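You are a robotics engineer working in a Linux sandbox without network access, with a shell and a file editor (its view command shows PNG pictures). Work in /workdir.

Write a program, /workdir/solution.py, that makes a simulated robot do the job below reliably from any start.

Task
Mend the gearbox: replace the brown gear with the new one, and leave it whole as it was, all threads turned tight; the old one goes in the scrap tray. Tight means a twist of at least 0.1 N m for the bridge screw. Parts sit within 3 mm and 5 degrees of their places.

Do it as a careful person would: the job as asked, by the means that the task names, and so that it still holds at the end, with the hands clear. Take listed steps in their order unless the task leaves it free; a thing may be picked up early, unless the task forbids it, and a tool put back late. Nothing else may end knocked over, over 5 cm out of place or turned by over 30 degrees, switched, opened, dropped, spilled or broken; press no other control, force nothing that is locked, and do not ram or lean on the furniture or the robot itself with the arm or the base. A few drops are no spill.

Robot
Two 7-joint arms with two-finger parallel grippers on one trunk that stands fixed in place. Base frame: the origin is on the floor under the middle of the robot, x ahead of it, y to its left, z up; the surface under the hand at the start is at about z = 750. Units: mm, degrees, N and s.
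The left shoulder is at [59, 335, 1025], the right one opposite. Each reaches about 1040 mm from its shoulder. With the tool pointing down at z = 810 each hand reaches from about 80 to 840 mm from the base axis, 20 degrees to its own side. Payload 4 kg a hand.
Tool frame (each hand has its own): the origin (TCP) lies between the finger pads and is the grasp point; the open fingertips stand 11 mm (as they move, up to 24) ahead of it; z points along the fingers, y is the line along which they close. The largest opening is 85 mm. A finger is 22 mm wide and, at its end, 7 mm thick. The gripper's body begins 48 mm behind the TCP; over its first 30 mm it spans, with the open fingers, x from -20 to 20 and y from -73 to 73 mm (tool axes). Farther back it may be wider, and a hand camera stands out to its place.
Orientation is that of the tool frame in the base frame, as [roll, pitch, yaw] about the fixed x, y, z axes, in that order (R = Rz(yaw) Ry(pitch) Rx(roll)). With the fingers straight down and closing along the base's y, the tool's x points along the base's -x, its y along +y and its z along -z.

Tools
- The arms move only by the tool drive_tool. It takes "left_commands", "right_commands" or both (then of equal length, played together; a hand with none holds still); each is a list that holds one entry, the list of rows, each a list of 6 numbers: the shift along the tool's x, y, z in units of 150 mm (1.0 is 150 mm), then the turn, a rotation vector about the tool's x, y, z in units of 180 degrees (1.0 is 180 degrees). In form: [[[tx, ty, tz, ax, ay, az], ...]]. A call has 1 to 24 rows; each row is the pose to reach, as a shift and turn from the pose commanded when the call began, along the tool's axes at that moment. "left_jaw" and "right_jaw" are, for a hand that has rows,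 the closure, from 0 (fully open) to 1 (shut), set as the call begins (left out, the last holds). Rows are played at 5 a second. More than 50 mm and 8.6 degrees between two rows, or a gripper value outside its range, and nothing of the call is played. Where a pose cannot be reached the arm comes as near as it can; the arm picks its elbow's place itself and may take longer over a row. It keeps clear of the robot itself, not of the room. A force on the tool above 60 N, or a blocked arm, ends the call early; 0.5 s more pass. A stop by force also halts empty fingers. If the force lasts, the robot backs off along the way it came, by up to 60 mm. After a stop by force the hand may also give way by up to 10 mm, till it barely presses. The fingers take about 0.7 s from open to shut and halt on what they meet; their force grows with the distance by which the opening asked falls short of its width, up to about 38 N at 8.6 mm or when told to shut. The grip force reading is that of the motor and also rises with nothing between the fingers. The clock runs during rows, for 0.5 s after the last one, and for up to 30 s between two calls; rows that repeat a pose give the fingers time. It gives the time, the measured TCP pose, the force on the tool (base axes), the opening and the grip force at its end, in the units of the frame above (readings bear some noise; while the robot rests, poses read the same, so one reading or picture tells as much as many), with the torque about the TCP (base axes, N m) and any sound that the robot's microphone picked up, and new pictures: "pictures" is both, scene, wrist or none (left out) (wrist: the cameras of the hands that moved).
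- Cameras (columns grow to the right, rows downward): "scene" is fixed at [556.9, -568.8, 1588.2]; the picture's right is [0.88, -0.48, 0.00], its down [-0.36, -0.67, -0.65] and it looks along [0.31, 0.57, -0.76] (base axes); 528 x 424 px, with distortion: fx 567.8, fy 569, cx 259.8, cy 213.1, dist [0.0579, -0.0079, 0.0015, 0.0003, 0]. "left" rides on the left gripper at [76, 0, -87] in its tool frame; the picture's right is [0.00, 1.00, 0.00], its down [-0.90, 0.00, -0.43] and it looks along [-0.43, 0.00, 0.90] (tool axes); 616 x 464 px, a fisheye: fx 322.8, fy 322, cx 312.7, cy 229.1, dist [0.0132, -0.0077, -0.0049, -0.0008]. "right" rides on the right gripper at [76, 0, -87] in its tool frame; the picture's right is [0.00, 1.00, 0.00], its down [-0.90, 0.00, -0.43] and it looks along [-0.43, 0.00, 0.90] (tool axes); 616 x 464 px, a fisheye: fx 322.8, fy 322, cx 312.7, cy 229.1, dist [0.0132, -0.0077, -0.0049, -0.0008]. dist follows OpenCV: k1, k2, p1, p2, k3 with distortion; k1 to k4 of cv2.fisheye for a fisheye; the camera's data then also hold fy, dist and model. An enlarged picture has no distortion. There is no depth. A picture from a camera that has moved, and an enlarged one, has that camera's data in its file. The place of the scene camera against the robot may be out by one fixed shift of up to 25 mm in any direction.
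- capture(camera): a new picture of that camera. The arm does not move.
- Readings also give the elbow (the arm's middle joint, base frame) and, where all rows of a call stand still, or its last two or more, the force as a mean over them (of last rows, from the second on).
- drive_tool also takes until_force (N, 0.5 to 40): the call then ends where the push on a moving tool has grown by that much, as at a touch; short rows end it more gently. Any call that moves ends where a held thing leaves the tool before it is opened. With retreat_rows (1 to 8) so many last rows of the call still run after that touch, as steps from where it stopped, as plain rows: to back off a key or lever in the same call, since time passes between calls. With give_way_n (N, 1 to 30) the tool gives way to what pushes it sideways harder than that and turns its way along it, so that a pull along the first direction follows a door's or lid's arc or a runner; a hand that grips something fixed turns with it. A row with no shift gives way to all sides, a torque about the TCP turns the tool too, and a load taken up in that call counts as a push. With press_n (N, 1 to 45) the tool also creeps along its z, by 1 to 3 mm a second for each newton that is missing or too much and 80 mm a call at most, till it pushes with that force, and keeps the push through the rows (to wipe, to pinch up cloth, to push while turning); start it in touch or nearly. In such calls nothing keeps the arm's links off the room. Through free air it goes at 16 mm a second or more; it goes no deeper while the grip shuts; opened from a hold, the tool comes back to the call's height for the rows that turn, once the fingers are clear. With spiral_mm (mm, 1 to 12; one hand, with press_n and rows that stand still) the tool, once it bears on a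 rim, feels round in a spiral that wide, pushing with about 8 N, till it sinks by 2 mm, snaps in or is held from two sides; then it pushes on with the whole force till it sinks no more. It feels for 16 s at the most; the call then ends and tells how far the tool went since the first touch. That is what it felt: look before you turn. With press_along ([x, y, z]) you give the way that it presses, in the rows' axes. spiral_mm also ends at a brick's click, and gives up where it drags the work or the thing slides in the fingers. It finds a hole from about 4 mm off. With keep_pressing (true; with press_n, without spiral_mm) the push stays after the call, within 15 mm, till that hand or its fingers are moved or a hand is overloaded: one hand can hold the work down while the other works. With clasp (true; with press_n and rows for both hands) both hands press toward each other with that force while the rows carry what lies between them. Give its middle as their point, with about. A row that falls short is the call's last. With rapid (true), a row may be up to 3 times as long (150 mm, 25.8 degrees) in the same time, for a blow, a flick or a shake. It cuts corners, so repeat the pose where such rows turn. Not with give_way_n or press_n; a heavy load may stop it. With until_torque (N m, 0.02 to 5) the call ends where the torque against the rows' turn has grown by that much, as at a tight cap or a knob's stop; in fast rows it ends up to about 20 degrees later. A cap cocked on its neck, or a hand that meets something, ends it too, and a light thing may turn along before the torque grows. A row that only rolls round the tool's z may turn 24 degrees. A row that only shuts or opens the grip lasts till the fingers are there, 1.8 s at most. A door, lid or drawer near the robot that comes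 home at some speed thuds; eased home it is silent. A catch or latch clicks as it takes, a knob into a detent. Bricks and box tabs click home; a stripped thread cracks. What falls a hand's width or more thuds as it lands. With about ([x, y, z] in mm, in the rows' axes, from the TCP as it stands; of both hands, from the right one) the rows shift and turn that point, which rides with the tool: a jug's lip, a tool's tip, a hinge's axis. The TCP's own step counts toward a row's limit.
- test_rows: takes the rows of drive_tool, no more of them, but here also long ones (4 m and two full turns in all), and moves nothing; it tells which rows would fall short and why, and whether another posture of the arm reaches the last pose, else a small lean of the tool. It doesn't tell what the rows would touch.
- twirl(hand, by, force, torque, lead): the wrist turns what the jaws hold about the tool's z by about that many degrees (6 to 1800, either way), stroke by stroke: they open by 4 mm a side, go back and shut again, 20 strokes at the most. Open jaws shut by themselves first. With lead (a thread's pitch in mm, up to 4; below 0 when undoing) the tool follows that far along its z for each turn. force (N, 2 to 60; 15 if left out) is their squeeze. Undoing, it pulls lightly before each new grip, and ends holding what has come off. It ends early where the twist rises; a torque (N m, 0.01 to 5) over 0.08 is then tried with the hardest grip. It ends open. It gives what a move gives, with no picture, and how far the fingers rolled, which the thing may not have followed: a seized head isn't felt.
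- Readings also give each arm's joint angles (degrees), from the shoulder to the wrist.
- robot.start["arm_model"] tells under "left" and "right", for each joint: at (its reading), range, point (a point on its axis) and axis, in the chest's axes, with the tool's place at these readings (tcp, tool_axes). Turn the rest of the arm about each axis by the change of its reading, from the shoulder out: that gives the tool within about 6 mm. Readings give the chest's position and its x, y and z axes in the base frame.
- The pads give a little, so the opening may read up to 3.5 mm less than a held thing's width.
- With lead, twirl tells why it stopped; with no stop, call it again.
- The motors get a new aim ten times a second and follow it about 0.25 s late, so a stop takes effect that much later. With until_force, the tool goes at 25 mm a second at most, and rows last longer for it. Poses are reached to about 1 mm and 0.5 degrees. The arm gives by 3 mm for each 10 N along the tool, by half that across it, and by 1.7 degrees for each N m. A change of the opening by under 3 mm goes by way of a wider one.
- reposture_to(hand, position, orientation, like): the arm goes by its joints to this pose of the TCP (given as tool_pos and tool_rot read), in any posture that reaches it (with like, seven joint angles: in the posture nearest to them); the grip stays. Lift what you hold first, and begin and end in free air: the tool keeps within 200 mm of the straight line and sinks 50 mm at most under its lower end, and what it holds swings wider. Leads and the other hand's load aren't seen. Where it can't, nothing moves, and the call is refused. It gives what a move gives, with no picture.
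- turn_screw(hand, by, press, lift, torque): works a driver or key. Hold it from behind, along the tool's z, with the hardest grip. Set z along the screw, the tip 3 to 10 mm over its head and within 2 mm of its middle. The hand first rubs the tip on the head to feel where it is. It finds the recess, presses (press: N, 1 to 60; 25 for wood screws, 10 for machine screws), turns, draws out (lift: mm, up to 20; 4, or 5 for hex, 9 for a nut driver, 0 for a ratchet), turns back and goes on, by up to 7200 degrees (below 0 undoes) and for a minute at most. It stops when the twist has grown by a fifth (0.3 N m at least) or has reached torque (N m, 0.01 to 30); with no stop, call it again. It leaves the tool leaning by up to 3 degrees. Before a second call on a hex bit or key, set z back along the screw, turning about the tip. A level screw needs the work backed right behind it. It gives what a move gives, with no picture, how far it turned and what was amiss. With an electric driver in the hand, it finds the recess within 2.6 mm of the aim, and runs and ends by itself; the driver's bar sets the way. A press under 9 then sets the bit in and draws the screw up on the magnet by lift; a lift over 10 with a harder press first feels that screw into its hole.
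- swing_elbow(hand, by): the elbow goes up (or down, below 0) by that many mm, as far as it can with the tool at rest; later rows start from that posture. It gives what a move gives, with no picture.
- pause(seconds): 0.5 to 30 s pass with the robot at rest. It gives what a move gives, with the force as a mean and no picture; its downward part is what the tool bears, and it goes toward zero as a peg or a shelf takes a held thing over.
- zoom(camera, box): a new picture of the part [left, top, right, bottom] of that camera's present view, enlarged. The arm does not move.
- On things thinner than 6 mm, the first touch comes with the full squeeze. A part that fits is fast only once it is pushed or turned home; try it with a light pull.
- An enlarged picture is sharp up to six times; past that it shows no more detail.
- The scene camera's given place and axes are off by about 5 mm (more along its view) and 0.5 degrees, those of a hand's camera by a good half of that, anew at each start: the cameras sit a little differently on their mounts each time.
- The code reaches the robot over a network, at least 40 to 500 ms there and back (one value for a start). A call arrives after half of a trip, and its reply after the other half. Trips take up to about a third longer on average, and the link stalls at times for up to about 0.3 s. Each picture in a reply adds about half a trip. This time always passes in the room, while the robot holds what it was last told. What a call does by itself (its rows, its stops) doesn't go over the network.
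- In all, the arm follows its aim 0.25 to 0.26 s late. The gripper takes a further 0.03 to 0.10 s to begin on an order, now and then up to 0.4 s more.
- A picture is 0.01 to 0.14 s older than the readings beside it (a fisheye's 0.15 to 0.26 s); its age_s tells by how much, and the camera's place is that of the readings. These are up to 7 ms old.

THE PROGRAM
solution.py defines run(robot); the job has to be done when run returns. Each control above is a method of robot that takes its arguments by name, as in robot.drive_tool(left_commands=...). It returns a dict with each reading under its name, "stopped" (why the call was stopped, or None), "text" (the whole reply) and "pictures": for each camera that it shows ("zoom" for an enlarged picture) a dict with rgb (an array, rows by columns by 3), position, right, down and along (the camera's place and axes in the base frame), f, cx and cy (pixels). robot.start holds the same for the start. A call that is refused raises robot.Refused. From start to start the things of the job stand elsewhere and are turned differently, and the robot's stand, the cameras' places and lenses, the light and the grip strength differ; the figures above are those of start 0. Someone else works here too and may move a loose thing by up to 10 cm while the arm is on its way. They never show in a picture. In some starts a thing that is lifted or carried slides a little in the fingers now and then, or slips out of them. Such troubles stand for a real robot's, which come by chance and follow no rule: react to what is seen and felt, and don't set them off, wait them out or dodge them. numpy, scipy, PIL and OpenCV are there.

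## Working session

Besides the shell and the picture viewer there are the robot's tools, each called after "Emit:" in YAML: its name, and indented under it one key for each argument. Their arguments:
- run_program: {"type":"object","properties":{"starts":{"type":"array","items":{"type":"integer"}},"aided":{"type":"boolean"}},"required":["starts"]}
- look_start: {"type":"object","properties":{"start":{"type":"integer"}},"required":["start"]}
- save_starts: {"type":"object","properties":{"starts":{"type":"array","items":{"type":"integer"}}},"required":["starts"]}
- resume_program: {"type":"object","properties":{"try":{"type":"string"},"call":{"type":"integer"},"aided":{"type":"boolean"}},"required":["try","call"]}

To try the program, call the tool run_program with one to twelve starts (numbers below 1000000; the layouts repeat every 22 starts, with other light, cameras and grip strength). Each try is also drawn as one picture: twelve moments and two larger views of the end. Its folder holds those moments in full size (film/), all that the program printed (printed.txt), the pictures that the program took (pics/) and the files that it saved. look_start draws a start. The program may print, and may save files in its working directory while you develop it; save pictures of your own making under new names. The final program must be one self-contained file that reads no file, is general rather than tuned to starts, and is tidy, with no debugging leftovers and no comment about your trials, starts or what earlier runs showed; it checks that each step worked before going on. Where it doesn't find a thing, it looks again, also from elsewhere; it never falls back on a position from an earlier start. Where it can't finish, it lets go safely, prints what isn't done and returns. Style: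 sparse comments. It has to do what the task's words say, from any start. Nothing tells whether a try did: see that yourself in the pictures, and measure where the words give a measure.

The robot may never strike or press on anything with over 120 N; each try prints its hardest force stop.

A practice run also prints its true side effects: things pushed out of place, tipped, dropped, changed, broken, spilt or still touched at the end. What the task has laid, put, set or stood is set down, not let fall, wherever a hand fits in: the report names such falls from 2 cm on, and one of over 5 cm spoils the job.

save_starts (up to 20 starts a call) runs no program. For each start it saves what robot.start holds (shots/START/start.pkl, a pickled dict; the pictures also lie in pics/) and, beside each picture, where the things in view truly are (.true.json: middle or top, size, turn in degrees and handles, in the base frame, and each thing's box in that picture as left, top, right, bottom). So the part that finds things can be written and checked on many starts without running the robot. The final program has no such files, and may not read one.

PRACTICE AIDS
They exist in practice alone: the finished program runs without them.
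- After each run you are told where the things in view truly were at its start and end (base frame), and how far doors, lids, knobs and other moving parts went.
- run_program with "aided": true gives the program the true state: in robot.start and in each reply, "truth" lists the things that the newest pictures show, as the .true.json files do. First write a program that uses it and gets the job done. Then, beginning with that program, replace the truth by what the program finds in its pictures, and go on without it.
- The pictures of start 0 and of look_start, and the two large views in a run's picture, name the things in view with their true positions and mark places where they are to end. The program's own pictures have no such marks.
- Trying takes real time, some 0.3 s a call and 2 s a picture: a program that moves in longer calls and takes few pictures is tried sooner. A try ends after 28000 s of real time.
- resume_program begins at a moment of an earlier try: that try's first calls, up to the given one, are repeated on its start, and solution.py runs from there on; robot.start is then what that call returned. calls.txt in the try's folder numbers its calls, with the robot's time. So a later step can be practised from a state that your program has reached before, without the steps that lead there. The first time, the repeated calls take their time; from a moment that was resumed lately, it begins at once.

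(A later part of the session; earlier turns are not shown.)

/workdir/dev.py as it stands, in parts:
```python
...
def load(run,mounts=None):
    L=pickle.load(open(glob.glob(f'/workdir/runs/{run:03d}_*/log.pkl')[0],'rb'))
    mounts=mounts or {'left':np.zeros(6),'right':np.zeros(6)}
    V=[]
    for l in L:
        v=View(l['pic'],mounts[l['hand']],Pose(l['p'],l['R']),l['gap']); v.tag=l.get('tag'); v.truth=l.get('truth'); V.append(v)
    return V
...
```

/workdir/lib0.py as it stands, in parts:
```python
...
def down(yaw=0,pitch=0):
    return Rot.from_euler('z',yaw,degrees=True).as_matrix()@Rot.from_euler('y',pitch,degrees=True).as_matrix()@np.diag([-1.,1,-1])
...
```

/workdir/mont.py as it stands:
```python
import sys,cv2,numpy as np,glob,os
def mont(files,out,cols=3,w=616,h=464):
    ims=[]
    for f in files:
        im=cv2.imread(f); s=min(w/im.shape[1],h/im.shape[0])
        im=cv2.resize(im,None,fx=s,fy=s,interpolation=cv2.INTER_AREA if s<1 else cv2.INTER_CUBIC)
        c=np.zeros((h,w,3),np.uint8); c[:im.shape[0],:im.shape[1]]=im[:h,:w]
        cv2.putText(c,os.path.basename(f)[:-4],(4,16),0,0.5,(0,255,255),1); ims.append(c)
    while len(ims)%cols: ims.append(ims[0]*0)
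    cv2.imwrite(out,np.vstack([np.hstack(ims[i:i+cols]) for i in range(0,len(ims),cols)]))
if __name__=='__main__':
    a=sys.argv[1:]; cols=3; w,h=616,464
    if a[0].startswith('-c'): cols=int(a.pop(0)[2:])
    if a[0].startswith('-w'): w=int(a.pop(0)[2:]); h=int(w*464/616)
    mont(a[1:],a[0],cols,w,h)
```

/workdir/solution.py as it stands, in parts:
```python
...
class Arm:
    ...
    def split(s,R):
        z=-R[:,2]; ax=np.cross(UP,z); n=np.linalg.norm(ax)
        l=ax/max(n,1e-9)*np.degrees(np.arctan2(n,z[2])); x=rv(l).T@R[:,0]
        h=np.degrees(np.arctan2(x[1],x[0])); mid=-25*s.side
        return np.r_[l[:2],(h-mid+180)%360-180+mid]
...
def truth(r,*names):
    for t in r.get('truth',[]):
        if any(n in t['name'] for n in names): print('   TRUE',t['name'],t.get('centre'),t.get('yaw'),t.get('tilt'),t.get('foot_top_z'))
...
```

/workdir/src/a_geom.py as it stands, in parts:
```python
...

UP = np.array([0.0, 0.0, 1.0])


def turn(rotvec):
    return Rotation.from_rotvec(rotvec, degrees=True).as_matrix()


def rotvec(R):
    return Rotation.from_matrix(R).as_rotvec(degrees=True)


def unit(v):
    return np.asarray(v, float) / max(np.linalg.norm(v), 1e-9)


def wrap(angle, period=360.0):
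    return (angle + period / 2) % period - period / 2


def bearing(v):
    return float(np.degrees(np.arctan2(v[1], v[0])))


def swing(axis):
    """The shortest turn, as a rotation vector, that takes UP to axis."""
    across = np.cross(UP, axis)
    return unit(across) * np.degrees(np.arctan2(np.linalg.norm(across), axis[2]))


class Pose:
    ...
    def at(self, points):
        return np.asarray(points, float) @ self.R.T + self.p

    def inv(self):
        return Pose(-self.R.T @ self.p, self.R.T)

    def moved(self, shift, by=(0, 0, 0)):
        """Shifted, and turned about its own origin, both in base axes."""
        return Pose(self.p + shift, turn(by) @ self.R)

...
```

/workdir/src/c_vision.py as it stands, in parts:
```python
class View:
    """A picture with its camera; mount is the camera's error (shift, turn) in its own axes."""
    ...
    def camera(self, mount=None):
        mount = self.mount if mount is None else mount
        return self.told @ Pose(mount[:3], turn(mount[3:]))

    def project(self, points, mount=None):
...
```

View /workdir/v/a.png

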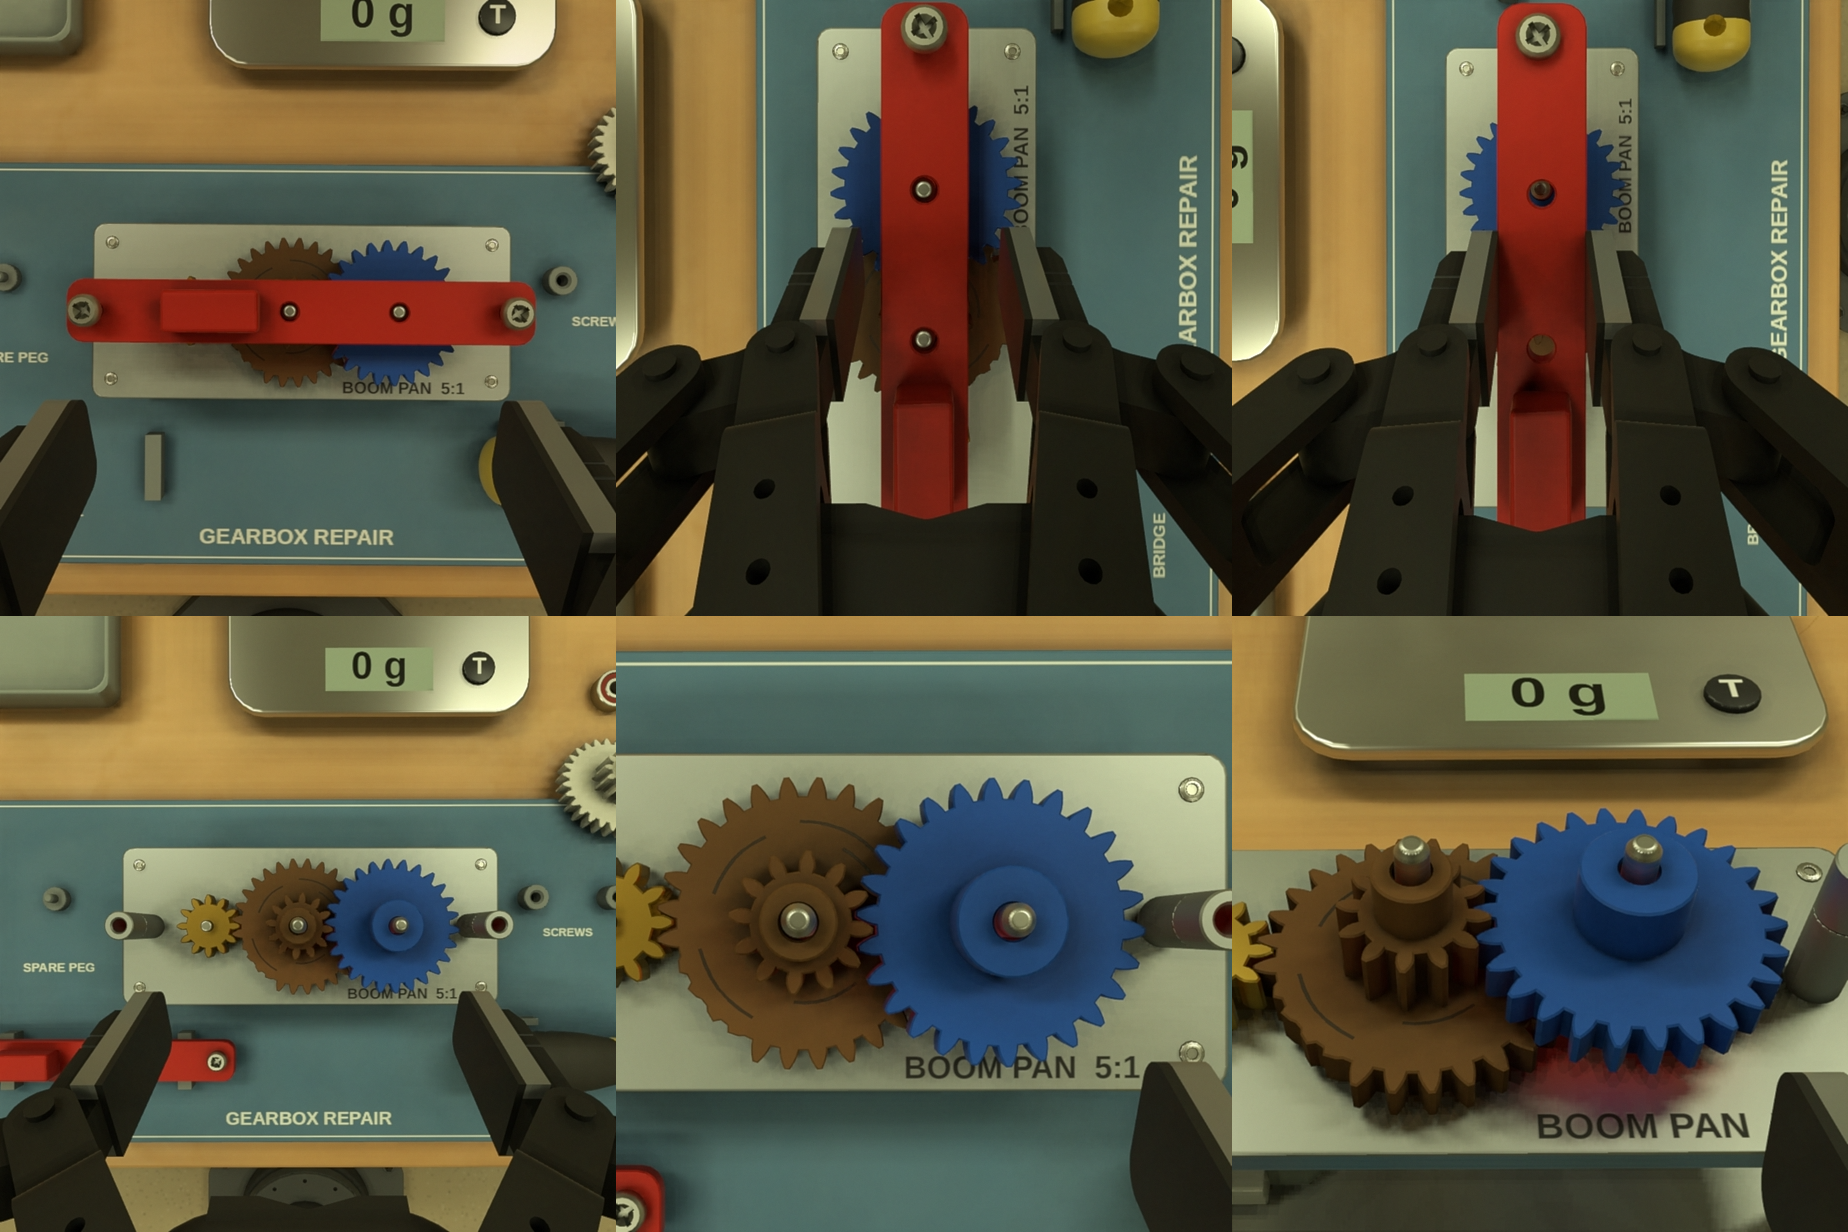

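View /workdir/v/b.png

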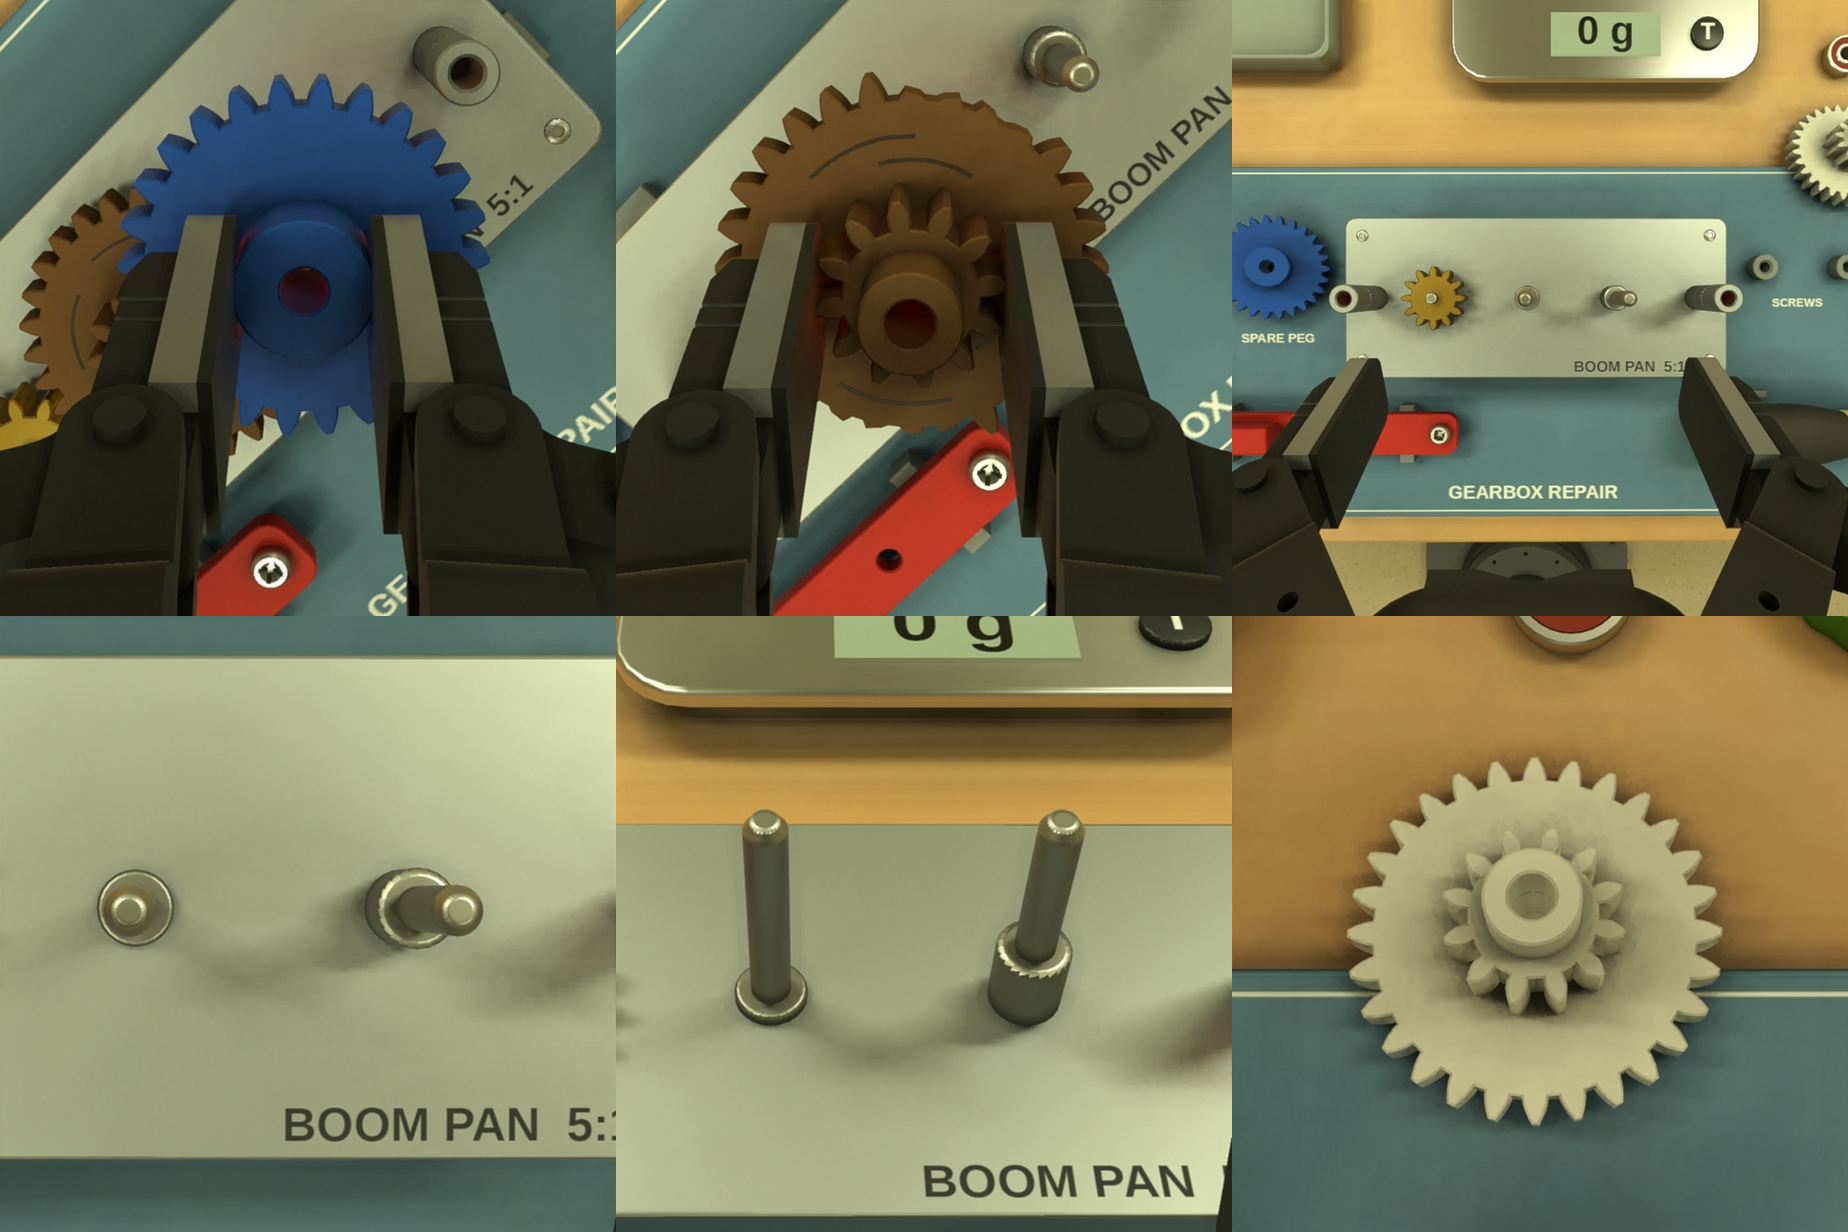

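```bash
cd /workdir; python - <<'E'
import pickle,json,glob,numpy as np
np.set_printoptions(precision=1,suppress=True,linewidth=200)
for s in range(22):
    d=pickle.load(open(f'shots/{s}/start.pkl','rb'))
    if s==0:
        print(d.keys()); print(d['arm_model']['left']); print({k:v for k,v in d['pictures']['left'].items() if k!='rgb'});print({k:v for k,v in d['pictures']['scene'].items() if k!='rgb'})
    T={}
    for f in glob.glob(f'shots/{s}/pics/*.true.json'):
        j=json.load(open(f))
        for t in (j if isinstance(j,list) else j['things']): T[t['name']]=t
    C=np.array(T['red bearing bridge']['centre'])
    g=T.get('new gear')
    print(s,d['chest position'],np.array(d['left_tool_pos']),np.array(d['right_tool_pos']),C,np.array(g['centre'])-C*[1,1,0] if g else None,g and g['tilt'],np.array(T['scrap tray']['centre'])-C*[1,1,0] if 'scrap tray' in T else None)
E
sed -n 1,12p runs/009_start0/calls.txt | cut -c1-200; grep -n "stop\|row" runs/009_start0/printed.txt | cut -c1-600 | head -8
```

```text
dict_keys(['stopped', 'text', 'time_s', 'left_tool_pos', 'left_tool_rot', 'left_ft_force', 'left_ft_torque', 'left_finger_gap', 'left_grip_force', 'left_joint angles', 'left_elbow', 'right_tool_pos', 'right_tool_rot', 'right_ft_force', 'right_ft_torque', 'right_finger_gap', 'right_grip_force', 'right_joint angles', 'right_elbow', 'chest position', 'chest axes', 'pictures', 'arm_model'])
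{'at': [-6.25, 18.15, -23.63, 81.68, 7.25, 81.68, 162.64], 'range': [[-175.0, 175.0], [-126.0, 126.0], [-175.0, 175.0], [2.0, 145.0], [-175.0, 175.0], [-117.0, 117.0], [-175.0, 175.0]], 'point': [[60.0, 330.0, -128.4], [59.4, 335.3, 0.0], [123.9, 348.8, 199.9], [187.2, 349.9, 400.6], [382.3, 282.2, 371.2], [482.2, 250.8, 355.9], [482.2, 250.6, 188.4]], 'axis': [[0.0, 0.0, -1.0], [-0.1089, 0.994, 0.0], [0.3096, 0.0339, 0.9503], [0.2787, 0.9522, -0.1248], [0.9443, -0.2954, -0.1448], [0.2986, 0.9544, 0.0], [-0.0001, 0.0, -1.0]], 'slides': [False, False, False, False, False, False, False], 'tcp': [482.2, 250.6, 46.4], 'tool_axes': [[-1.0, 0.0002, 0.0001], [0.0002, 1.0, 0.0], [-0.0001, 0.0, -1.0]]}
{'position': array([ 406.4,  251.8, 1156.8]), 'right': array([0., 1., 0.]), 'down': array([ 0.9, -0. ,  0.4]), 'along': array([ 0.4,  0. , -0.9]), 'f': 322.8, 'cx': 312.7, 'cy': 229.1, 'fy': 322.0, 'dist': array([ 0., -0., -0., -0.]), 'model': 'fisheye', 'age_s': 0.187}
{'position': array([ 556.9, -568.8, 1588.2]), 'right': array([ 0.9, -0.5,  0. ]), 'down': array([-0.4, -0.7, -0.7]), 'along': array([ 0.3,  0.6, -0.8]), 'f': 567.8, 'cx': 259.8, 'cy': 213.1, 'fy': 569.0, 'dist': array([ 0.1, -0. ,  0. ,  0. ,  0. ]), 'model': 'radial', 'age_s': 0.088}
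0 [0.0, -0.0, 1024.7] [ 482.2  250.6 1070.9] [ 481.1 -252.6 1042.1] [646. -22. 852.] [  82. -172.  772.] 14 [ -6. 264. 770.]
1 [-0.0, -0.0, 1024.5] [ 437.2  142.4 1048.1] [ 404.8 -218.7 1091.9] [646. -22. 852.] [  89. -226.  770.] 11 [ -6. 264. 770.]
2 [0.0, 0.1, 1024.7] [ 457.4  293.4 1019. ] [ 524.  -143.7 1022.1] [696.  78. 852.] [  53. -208.  773.] 0 [ -6. 264. 770.]
3 [-0.0, 0.1, 1024.8] [ 440.   133.4 1124.9] [ 427.1 -170.6 1112.8] [696. -22. 852.] [  72. -249.  773.] 0 None
4 [-0.0, 0.1, 1024.7] [ 448.6  100.8 1125.9] [ 456.  -296.  1043.2] [596. -72. 852.] [  67. -196.  773.] 0 [ -6. 264. 770.]
5 [-0.1, 0.0, 1024.8] [ 428.   167.9 1126.3] [ 419.4 -188.6 1090.7] [696.  28. 852.] [  46. -214.  773.] 0 None
6 [0.1, -0.1, 1024.7] [ 441.6  128.6 1106.2] [ 413.8 -200.7 1090.9] [646. -22. 852.] [  65. -229.  773.] 0 [ -6. 264. 770.]
7 [-0.2, -0.2, 1024.9] [ 442.4  125.  1059.3] [ 470.2 -272.4 1035.8] [696. -72. 852.] [  57. -229.  773.] 0 [ -6. 264. 770.]
8 [0.1, 0.1, 1024.8] [ 403.5  220.9 1096.1] [ 503.1 -205.  1034.9] [646.  28. 852.] [  60. -194.  773.] 0 [ -6. 264. 770.]
9 [-0.1, -0.1, 1024.7] [ 511.4  362.8 1019.4] [ 451.7  -84.  1074.4] [696.  78. 852.] [  95. -173.  770.] 10 [ -6. 264. 770.]
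10 [-0.2, -0.0, 1024.8] [ 508.7  191.1 1035.7] [ 491.8 -232.  1065.3] [646.  28. 852.] [ 101. -185.  773.] 1 [ -6. 264. 770.]
11 [0.0, 0.0, 1024.9] [ 494.   226.4 1065.6] [ 443.1 -122.6 1072.4] [596.  28. 852.] [  98. -151.  769.] 9 [ -6. 264. 770.]
12 [0.1, -0.1, 1024.7] [ 488.5  238.3 1051.8] [ 442.4 -125.2 1102.4] [596.  28. 852.] [  61. -248.  773.] 0 [ -6. 264. 770.]
13 [0.1, -0.1, 1024.9] [ 443.  123. 1107.] [ 458.1 -291.8 1050.5] [ 646. -122.  852.] [ 103. -197.  769.] 8 [ -6. 264. 770.]
14 [-0.2, -0.3, 1024.7] [ 526.9  133.1 1023.2] [ 393.7 -238.2 1117.2] [646. -72. 852.] [ 92.  -5. 770.] 10 [ -6. 264. 770.]
15 [-0.0, -0.1, 1024.9] [ 420.8  185.5 1095.9] [ 472.2 -268.8 1077.8] [646. -22. 852.] [  61. -245.  773.] 0 [ -6. 264. 770.]
16 [-0.0, 0.0, 1024.9] [ 439.6  134.7 1060.8] [ 410.1 -208.2 1097.7] [696. -72. 852.] [ 112. -148.  765.] 0 [ -6. 264. 770.]
17 [0.1, 0.1, 1024.7] [ 452.5   81.1 1026. ] [ 443.6 -313.9 1102. ] [ 696. -122.  852.] [  48. -152.  773.] 0 [ -6. 264. 770.]
18 [-0.1, -0.1, 1024.9] [ 437.   143.6 1123.8] [ 495.8 -223.1 1065.4] [646. -72. 852.] [ 102. -274.  769.] 8 [ -6. 264. 770.]
19 [0.0, 0.1, 1024.7] [ 487.2  241.  1039.6] [ 422.8 -180.5 1069.3] [646. -22. 852.] [  80. -283.  772.] 15 [ -6. 264. 770.]
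20 [-0.1, -0.1, 1024.8] [ 451.3   86.9 1046.7] [ 466.8 -278.6 1074.6] [ 696. -122.  852.] [ -10. -214.  773.] 0 [ -6. 264. 770.]
21 [-0.2, -0.0, 1024.7] [ 451.7  302.4 1075.6] [ 451.7  -86.3 1096. ] [596.  78. 852.] [  47. -232.  773.] 0 [ -6. 264. 770.]
1 4.6 s drive_tool
2 7.7 s drive_tool
3 8.6 s drive_tool
4 11.2 s drive_tool
5 12.2 s drive_tool
6 13.5 s drive_tool
7 18.9 s drive_tool
8 19.9 s drive_tool
9 21.4 s drive_tool
10 22.4 s drive_tool
11 23.6 s drive_tool
12 28.9 s drive_tool
12:   TRUE brown gear [645.0, -18.0, 827.0] 82.0 0 [812.0, 842.0]
15: 452.6 l go     [657.2 124.7 804.2] e [-0.42 -1.68 15.14] [-0.2  0.1  0.2] F [-0.3  0.  -0.5] T [-0.02 -0.03  0.  ] gap 19.9 37.4 q [80.8 40.9 49.4] ["stopped in row 17 (left hand): the force on the tool changed by as much as was asked; the commanded pose now lies on the row's line, as far along as the tool got"]
21:   TRUE brown gear [645.0, -18.0, 827.0] 82.0 0 [812.0, 842.0]
29:   TRUE brown gear [645.0, -18.0, 827.0] 82.0 0 [812.0, 842.0]
39:   TRUE brown gear [646.0, -18.0, 827.0] 83.0 0 [812.0, 842.0]
46:   TRUE brown gear [646.0, -17.0, 869.0] 83.0 0 [854.0, 884.0]
49: 473.0 l go     [636.8 246.5 796.6] e [1.1 0.2 9.9] [ 0.1 -0.1 -0.2] F [-0.5 -0.4  0.6] T [0.   0.01 0.02] gap 27.2 37.5 q [90.2 36.6 64.5] ["stopped in row 10 (left hand): the force on the tool changed by as much as was asked; the commanded pose now lies on the row's line, as far along as the tool got"]
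57:   TRUE brown gear [641.0, 242.0, 777.0] 83.0 0 [762.0, 792.0]
```

```bash
cd /workdir; python mont.py -c4 -w480 v/a.png $(for s in 1 2 3 5 7 9 11 14 16 17 19 21; do ls shots/$s/pics/*right.png; done)
```

```text
(no output)
```

View /workdir/v/a.png

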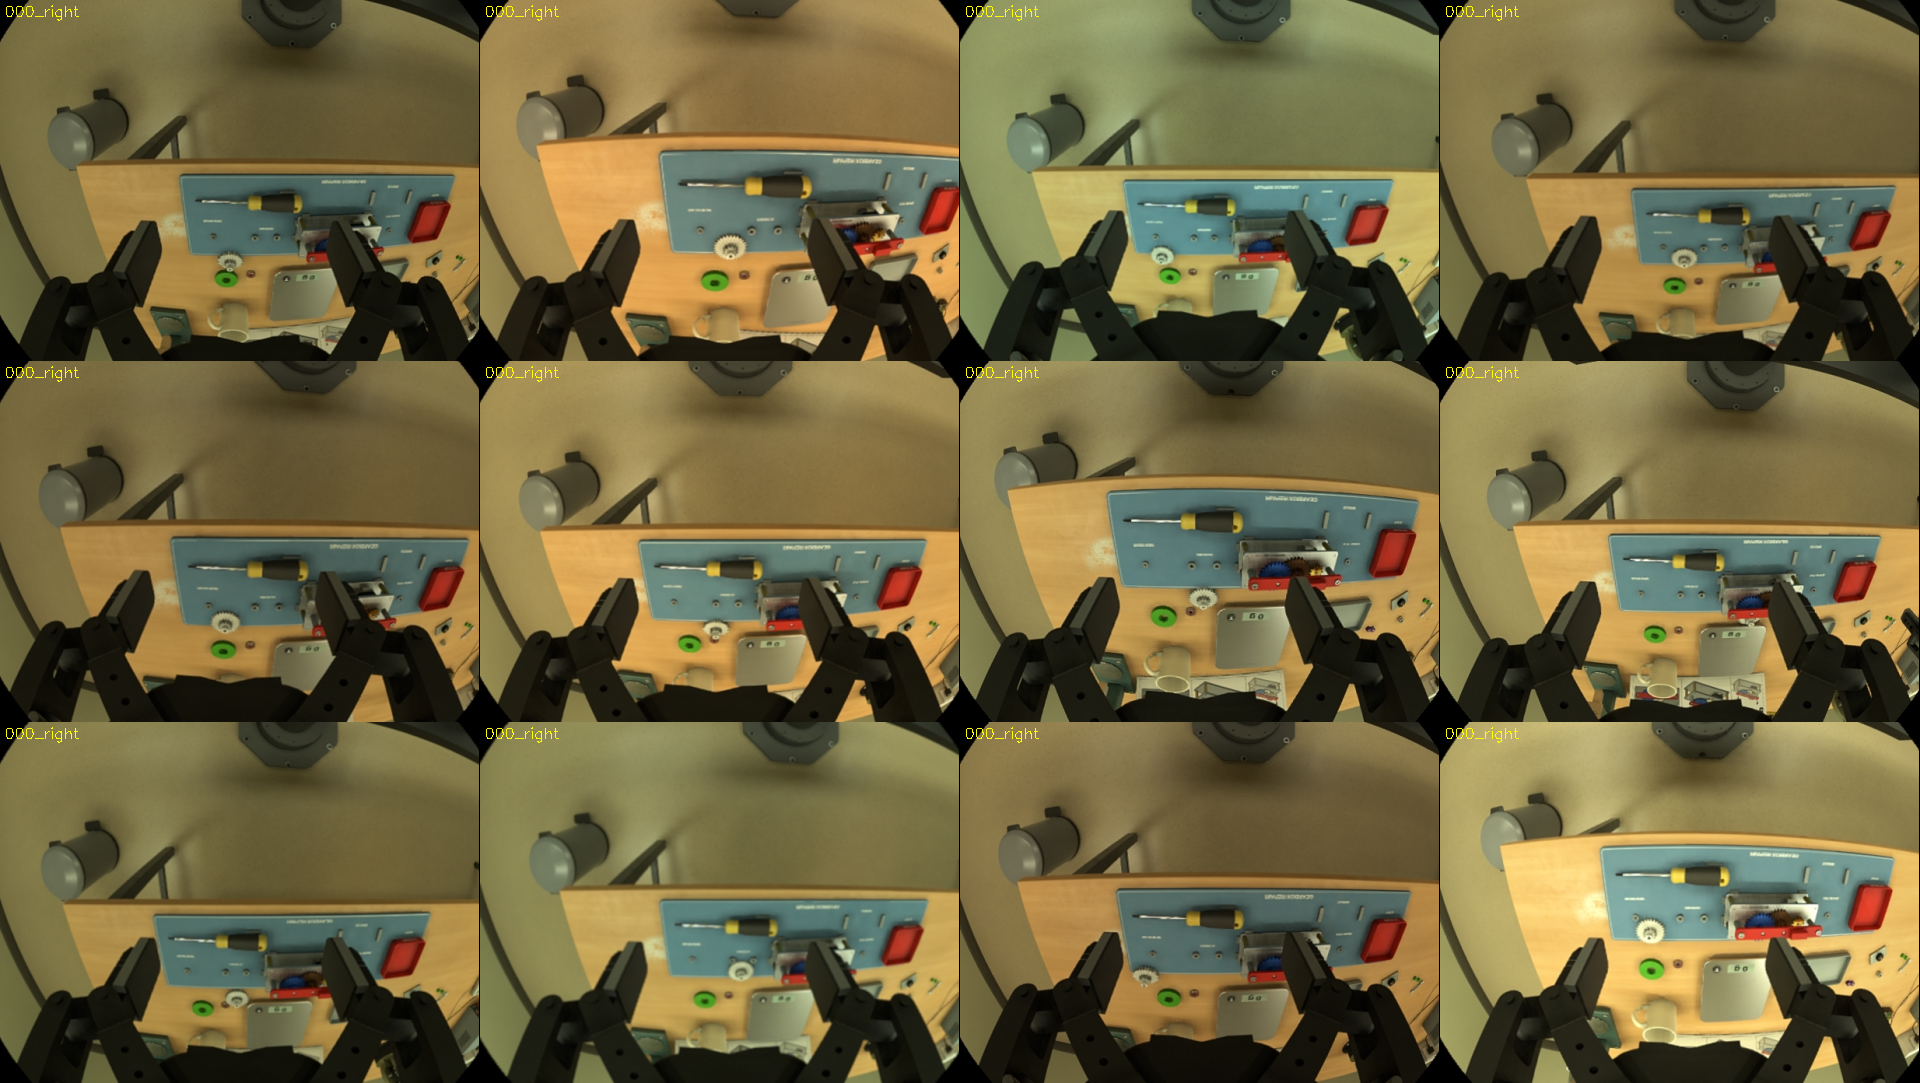

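```bash
cd /workdir; cat > src/b_arm.py <<'E'
def attitude(heading, lean=0.0, towards=None):
    """Fingers down, the camera on the side of heading, the fingertips leant that way (or towards another bearing)."""
    leaning = turn(UP * (heading if towards is None else towards)) @ [0, -lean, 0]
    return turn(leaning) @ turn(UP * heading) @ np.diag([1.0, -1.0, -1.0])


class Arm:
    """One arm. Rows count from the commanded pose, which is not reported, so aim keeps track of it."""

    def __init__(self, robot, name):
        self.robot, self.name, self.side = robot, name, 1 if name == "left" else -1
        start = robot.start
        self.read(start)
        self.aim, self.doubt = self.tool, 0.1
        self.lens = start["pictures"][name]
        self.mount = np.zeros(6)
        self.camera = self.tool.inv() @ View(self.lens, self.mount).told
        joints = np.array(start["arm_model"][name]["point"])
        self.shoulder = np.array(start["chest position"]) + [joints[0, 0], joints[0, 1], joints[1, 2]]

    def read(self, reply):
        def value(key):
            return np.array(reply[f"{self.name}_{key}"], float)

        self.tool = Pose(value("tool_pos"), Rotation.from_euler("xyz", value("tool_rot"), degrees=True).as_matrix())
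        self.force, self.torque = value("ft_force"), value("ft_torque")
        self.gap, self.wrist = float(value("finger_gap")), value("joint angles")[6]
        self.stopped = reply["stopped"]

    def stretch(self, pose):
        return float(np.linalg.norm(pose.at([0, 0, -WRIST]) - self.shoulder))

    def reaches(self, pose):
        return 330 < self.stretch(pose) < REACH

    def outward(self, point):
        return bearing(point - self.shoulder)

    def play(self, rows, gap=None, **options):
        """Rows of shift (mm) and turn (degrees) in the tool's axes; tells whether they were played to the end."""
        rows = np.array(rows, float)
        order = {f"{self.name}_commands": [(rows / [150, 150, 150, 180, 180, 180]).tolist()]}
        if gap is not None:
            order[f"{self.name}_jaw"] = float(np.clip(1 - gap / 85, 0, 1))
        reply = self.robot.drive_tool(**order, **options)
        self.read(reply)
        short = bool(self.stopped) or "out of reach" in reply["text"]
        if short:
            path = np.vstack([np.zeros(6), rows])
            path = np.concatenate([np.linspace(a, b, 40) for a, b in zip(path, path[1:])])
            got = self.aim.inv() @ self.tool
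            askew = (Rotation.from_rotvec(path[:, 3:], degrees=True).inv() * Rotation.from_matrix(got.R)).magnitude()
            rows = path[[np.argmin(((path[:, :3] - got.p) ** 2).sum(1) + (60 * askew) ** 2)]]
            self.doubt += 0.5
        self.aim = self.aim @ Pose(rows[-1, :3], turn(rows[-1, 3:]))
        off, askew = self.tool.p - self.aim.p, rotvec(self.tool.R @ self.aim.R.T)
        if "press_n" in options or np.linalg.norm(self.force) < 3 and max(np.linalg.norm(off) / 4, np.linalg.norm(askew) / 2) > 1:
            self.aim, self.doubt = self.tool, 0.5
        elif not short and np.linalg.norm(self.force) < 2.5 and np.linalg.norm(rows[-1, :3]) > 8:
            gain = self.doubt / (self.doubt + 0.5)
            self.aim, self.doubt = self.aim.moved(gain * off, gain * askew), (1 - gain) * self.doubt + 0.02
        return not short

    def angles(self, R):
        """The lean as a rotation vector, and the heading within the wrist's range."""
        lean = swing(-R[:, 2])
        middle = -25 * self.side
        return np.r_[lean[:2], middle + wrap(bearing(turn(-lean) @ R[:, 0]) - middle)]

    def go(self, pose, gap=None, step=45.0, rest=0, **options):
        """Along a straight line; rest is a number of still rows at the end."""
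        first, last = (np.r_[p.p, self.angles(p.R)] for p in (self.aim, pose))
        count = int(max(1, np.ceil(np.linalg.norm((last - first)[:3]) / step), np.ceil(np.linalg.norm((last - first)[3:]) / 7.5)))
        way = [Pose(w[:3], turn([w[3], w[4], 0]) @ attitude(w[5])) for w in np.linspace(first, last, count + 1)[1:]]
        way += way[-1:] * rest
        for i in range(0, len(way), 22):
            rows = [self.aim.inv() @ p for p in way[i:i + 22]]
            if not self.play([np.r_[r.p, rotvec(r.R)] for r in rows], gap, **options):
                return False
        return True

    def shift(self, by, **options):
        return self.go(self.aim.moved(by), **options)

    def jaw(self, gap, rows=1):
        self.play(np.zeros((rows, 6)), gap)

    def travel(self, pose, gap=None, rest=0):
        """Up, across above the work, and down."""
        if np.linalg.norm((pose.p - self.aim.p)[:2]) > 15 or np.linalg.norm(rotvec(pose.R @ self.aim.R.T)) > 10:
            if self.aim.p[2] < CLEAR - 3:
                self.shift(UP * (CLEAR - self.aim.p[2]))
            if pose.p[2] < CLEAR - 3:
                self.go(pose.moved(UP * (CLEAR - pose.p[2])), gap)
        return self.go(pose, gap, rest=rest)

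    def park(self):
        home = Pose((430, 330 * self.side, 1000), attitude(-25 * self.side, 10))
        if np.linalg.norm(home.p - self.aim.p) > 10:
            self.travel(home)

    def viewpoint(self, point, distance, heading=0.0, lean=25.0, towards=None):
        """The pose that shows a point just beyond the fingertips, leant further where the reach asks for it."""
        sight = self.camera.at(distance * unit([0, -0.12, 1]))
        away = turn(UP * self.outward(point)) @ [0, -1, 0]
        for more in range(0, 60, 3):
            R = turn(away * more) @ attitude(heading, lean, towards)
            pose = Pose(point - R @ sight, R)
            if self.reaches(pose):
                break
        return pose

    def view(self, picture):
        return View(picture, self.mount, self.tool, self.gap)

    def capture(self):
        return self.view(self.robot.capture(camera=self.name)["pictures"][self.name])

    def zoom(self, point, half):
        """An enlarged picture of what lies within half (mm) of a point."""
        wide = self.view(self.lens)
        wide.told = self.tool @ self.camera
        height, width = wide.rgb.shape[:2]
        size = np.clip(self.lens["f"] * np.arctan(half / np.linalg.norm(point - wide.told.p)), 20, height / 2 - 1)
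        u = np.clip(wide.project(point), size, [width - size, height - size])
        box = [int(v) for v in np.r_[u - size, u + size]]
        return self.view(self.robot.zoom(camera=self.name, box=box)["pictures"]["zoom"])

    def look(self, point, half, distance, *stance):
        self.travel(self.viewpoint(point, distance, *stance), 85, rest=2)
        return self.zoom(point, half)
E
python - <<'E'
s=open('/workdir/src/a_geom.py').read()
s=s.replace('UP = np.array([0.0, 0.0, 1.0])\n','''UP = np.array([0.0, 0.0, 1.0])
WRIST = 309.5  # from the TCP back to the wrist
REACH = 727.0  # from the shoulder to the wrist
CLEAR = 910.0  # TCP height at which a held part passes over the gearbox
''')
open('/workdir/src/a_geom.py','w').write(s)
E
cat > devhook.py <<'E'


import pickle as _pk, time as _tm
np.set_printoptions(precision=2, suppress=True, linewidth=220)
_STD = ('time_s', 'left_', 'right_', 'chest', 'right joints allow', 'left joints allow')
_LOG = []
class Spy:
    def __init__(s, robot):
        s.r = robot; s.start = robot.start; s.Refused = robot.Refused; s.n = 0; s.last = robot.start; s.truth = {}
        s.keep(robot.start)
    def keep(s, r):
        for t in r.get('truth') or []: s.truth[t['name']] = t
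    def __getattr__(s, k):
        def call(**a):
            r = getattr(s.r, k)(**a); s.n += 1; s.keep(r)
            if 'time_s' in r: s.last = r
            s.fresh = r
            return r
        return call
_play, _view = Arm.play, Arm.view
def play(s, rows, gap=None, **k):
    ok = _play(s, rows, gap, **k); r = s.robot.last
    ex = [l[:160] for l in r['text'].split('\n') if not l.startswith(_STD)]
    print(f" #{s.robot.n} {r['time_s']:.1f} {s.name[0]} n{len(rows)}", s.tool.p.round(1), 'e', s.tool.p - s.aim.p, rotvec(s.tool.R @ s.aim.R.T).round(1), 'F', s.force, 'T', s.torque,
          'gap', s.gap, r[s.name + '_grip_force'], 'q7', s.wrist, k or '', ex or '')
    return ok
def view(s, picture):
    v = _view(s, picture)
    if picture is not s.lens:
        print(f" #{s.robot.n} picture {len(_LOG)} {s.name}")
        v.index = len(_LOG)
        _LOG.append(dict(pic=picture, p=s.tool.p, R=s.tool.R, hand=s.name, gap=s.gap, truth=s.robot.fresh.get('truth'), tag='', mount=s.mount.copy()))
        _pk.dump(_LOG[-1], open(f'pic{v.index:03d}.pkl', 'wb'))
    return v
Arm.play, Arm.view = play, view
def show(p): return f"{p.p} yaw {p.yaw:.2f} tilt {swing(p.R[:,2])[:2]}"
E
cat > build.sh <<'E'
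#!/bin/bash
# build.sh [extra files]: the sources, then the extras
cd /workdir
python - "$@" <<'P'
import sys,glob
s='\n\n'.join(open(f).read() for f in sorted(glob.glob('src/*.py')))
for f in sys.argv[1:]: s+='\n\n'+open(f).read()
open('solution.py','w').write(s)
P
python -c "import ast;ast.parse(open('/workdir/solution.py').read())"
E
chmod +x build.sh
cat > exp.py <<'E'
def run(robot):
    robot=Spy(robot); t0=_tm.time()
    print('wall',t0)
    L,R=Arm(robot,'left'),Arm(robot,'right')
    L.park()
    R.go(Pose((560,-60,1010),attitude(0,25)),rest=2); R.capture()
    C=np.array(robot.truth['red bearing bridge']['centre'],float); C[2]=849
    for A in (R,L):
        b=A.outward(C)
        for st in ((b,50),(b+70*A.side,15,b),(b-70*A.side,15,b),(0,25)):
            A.look(C,105,195,*st)
        if A is R:
            P=C+[50,-200,-85]
            A.look(P,150,300,0,25)
            G=np.array(robot.truth['new gear']['centre'],float)
            A.look(G,55,190,0,25); A.look(G,55,190,45,20)
        else:
            A.look(C+[-30,180,-85],130,290,0,25)
        A.park()
    print('wall',_tm.time(),_tm.time()-t0)
E
./build.sh devhook.py exp.py
```

```text
(no output)
```

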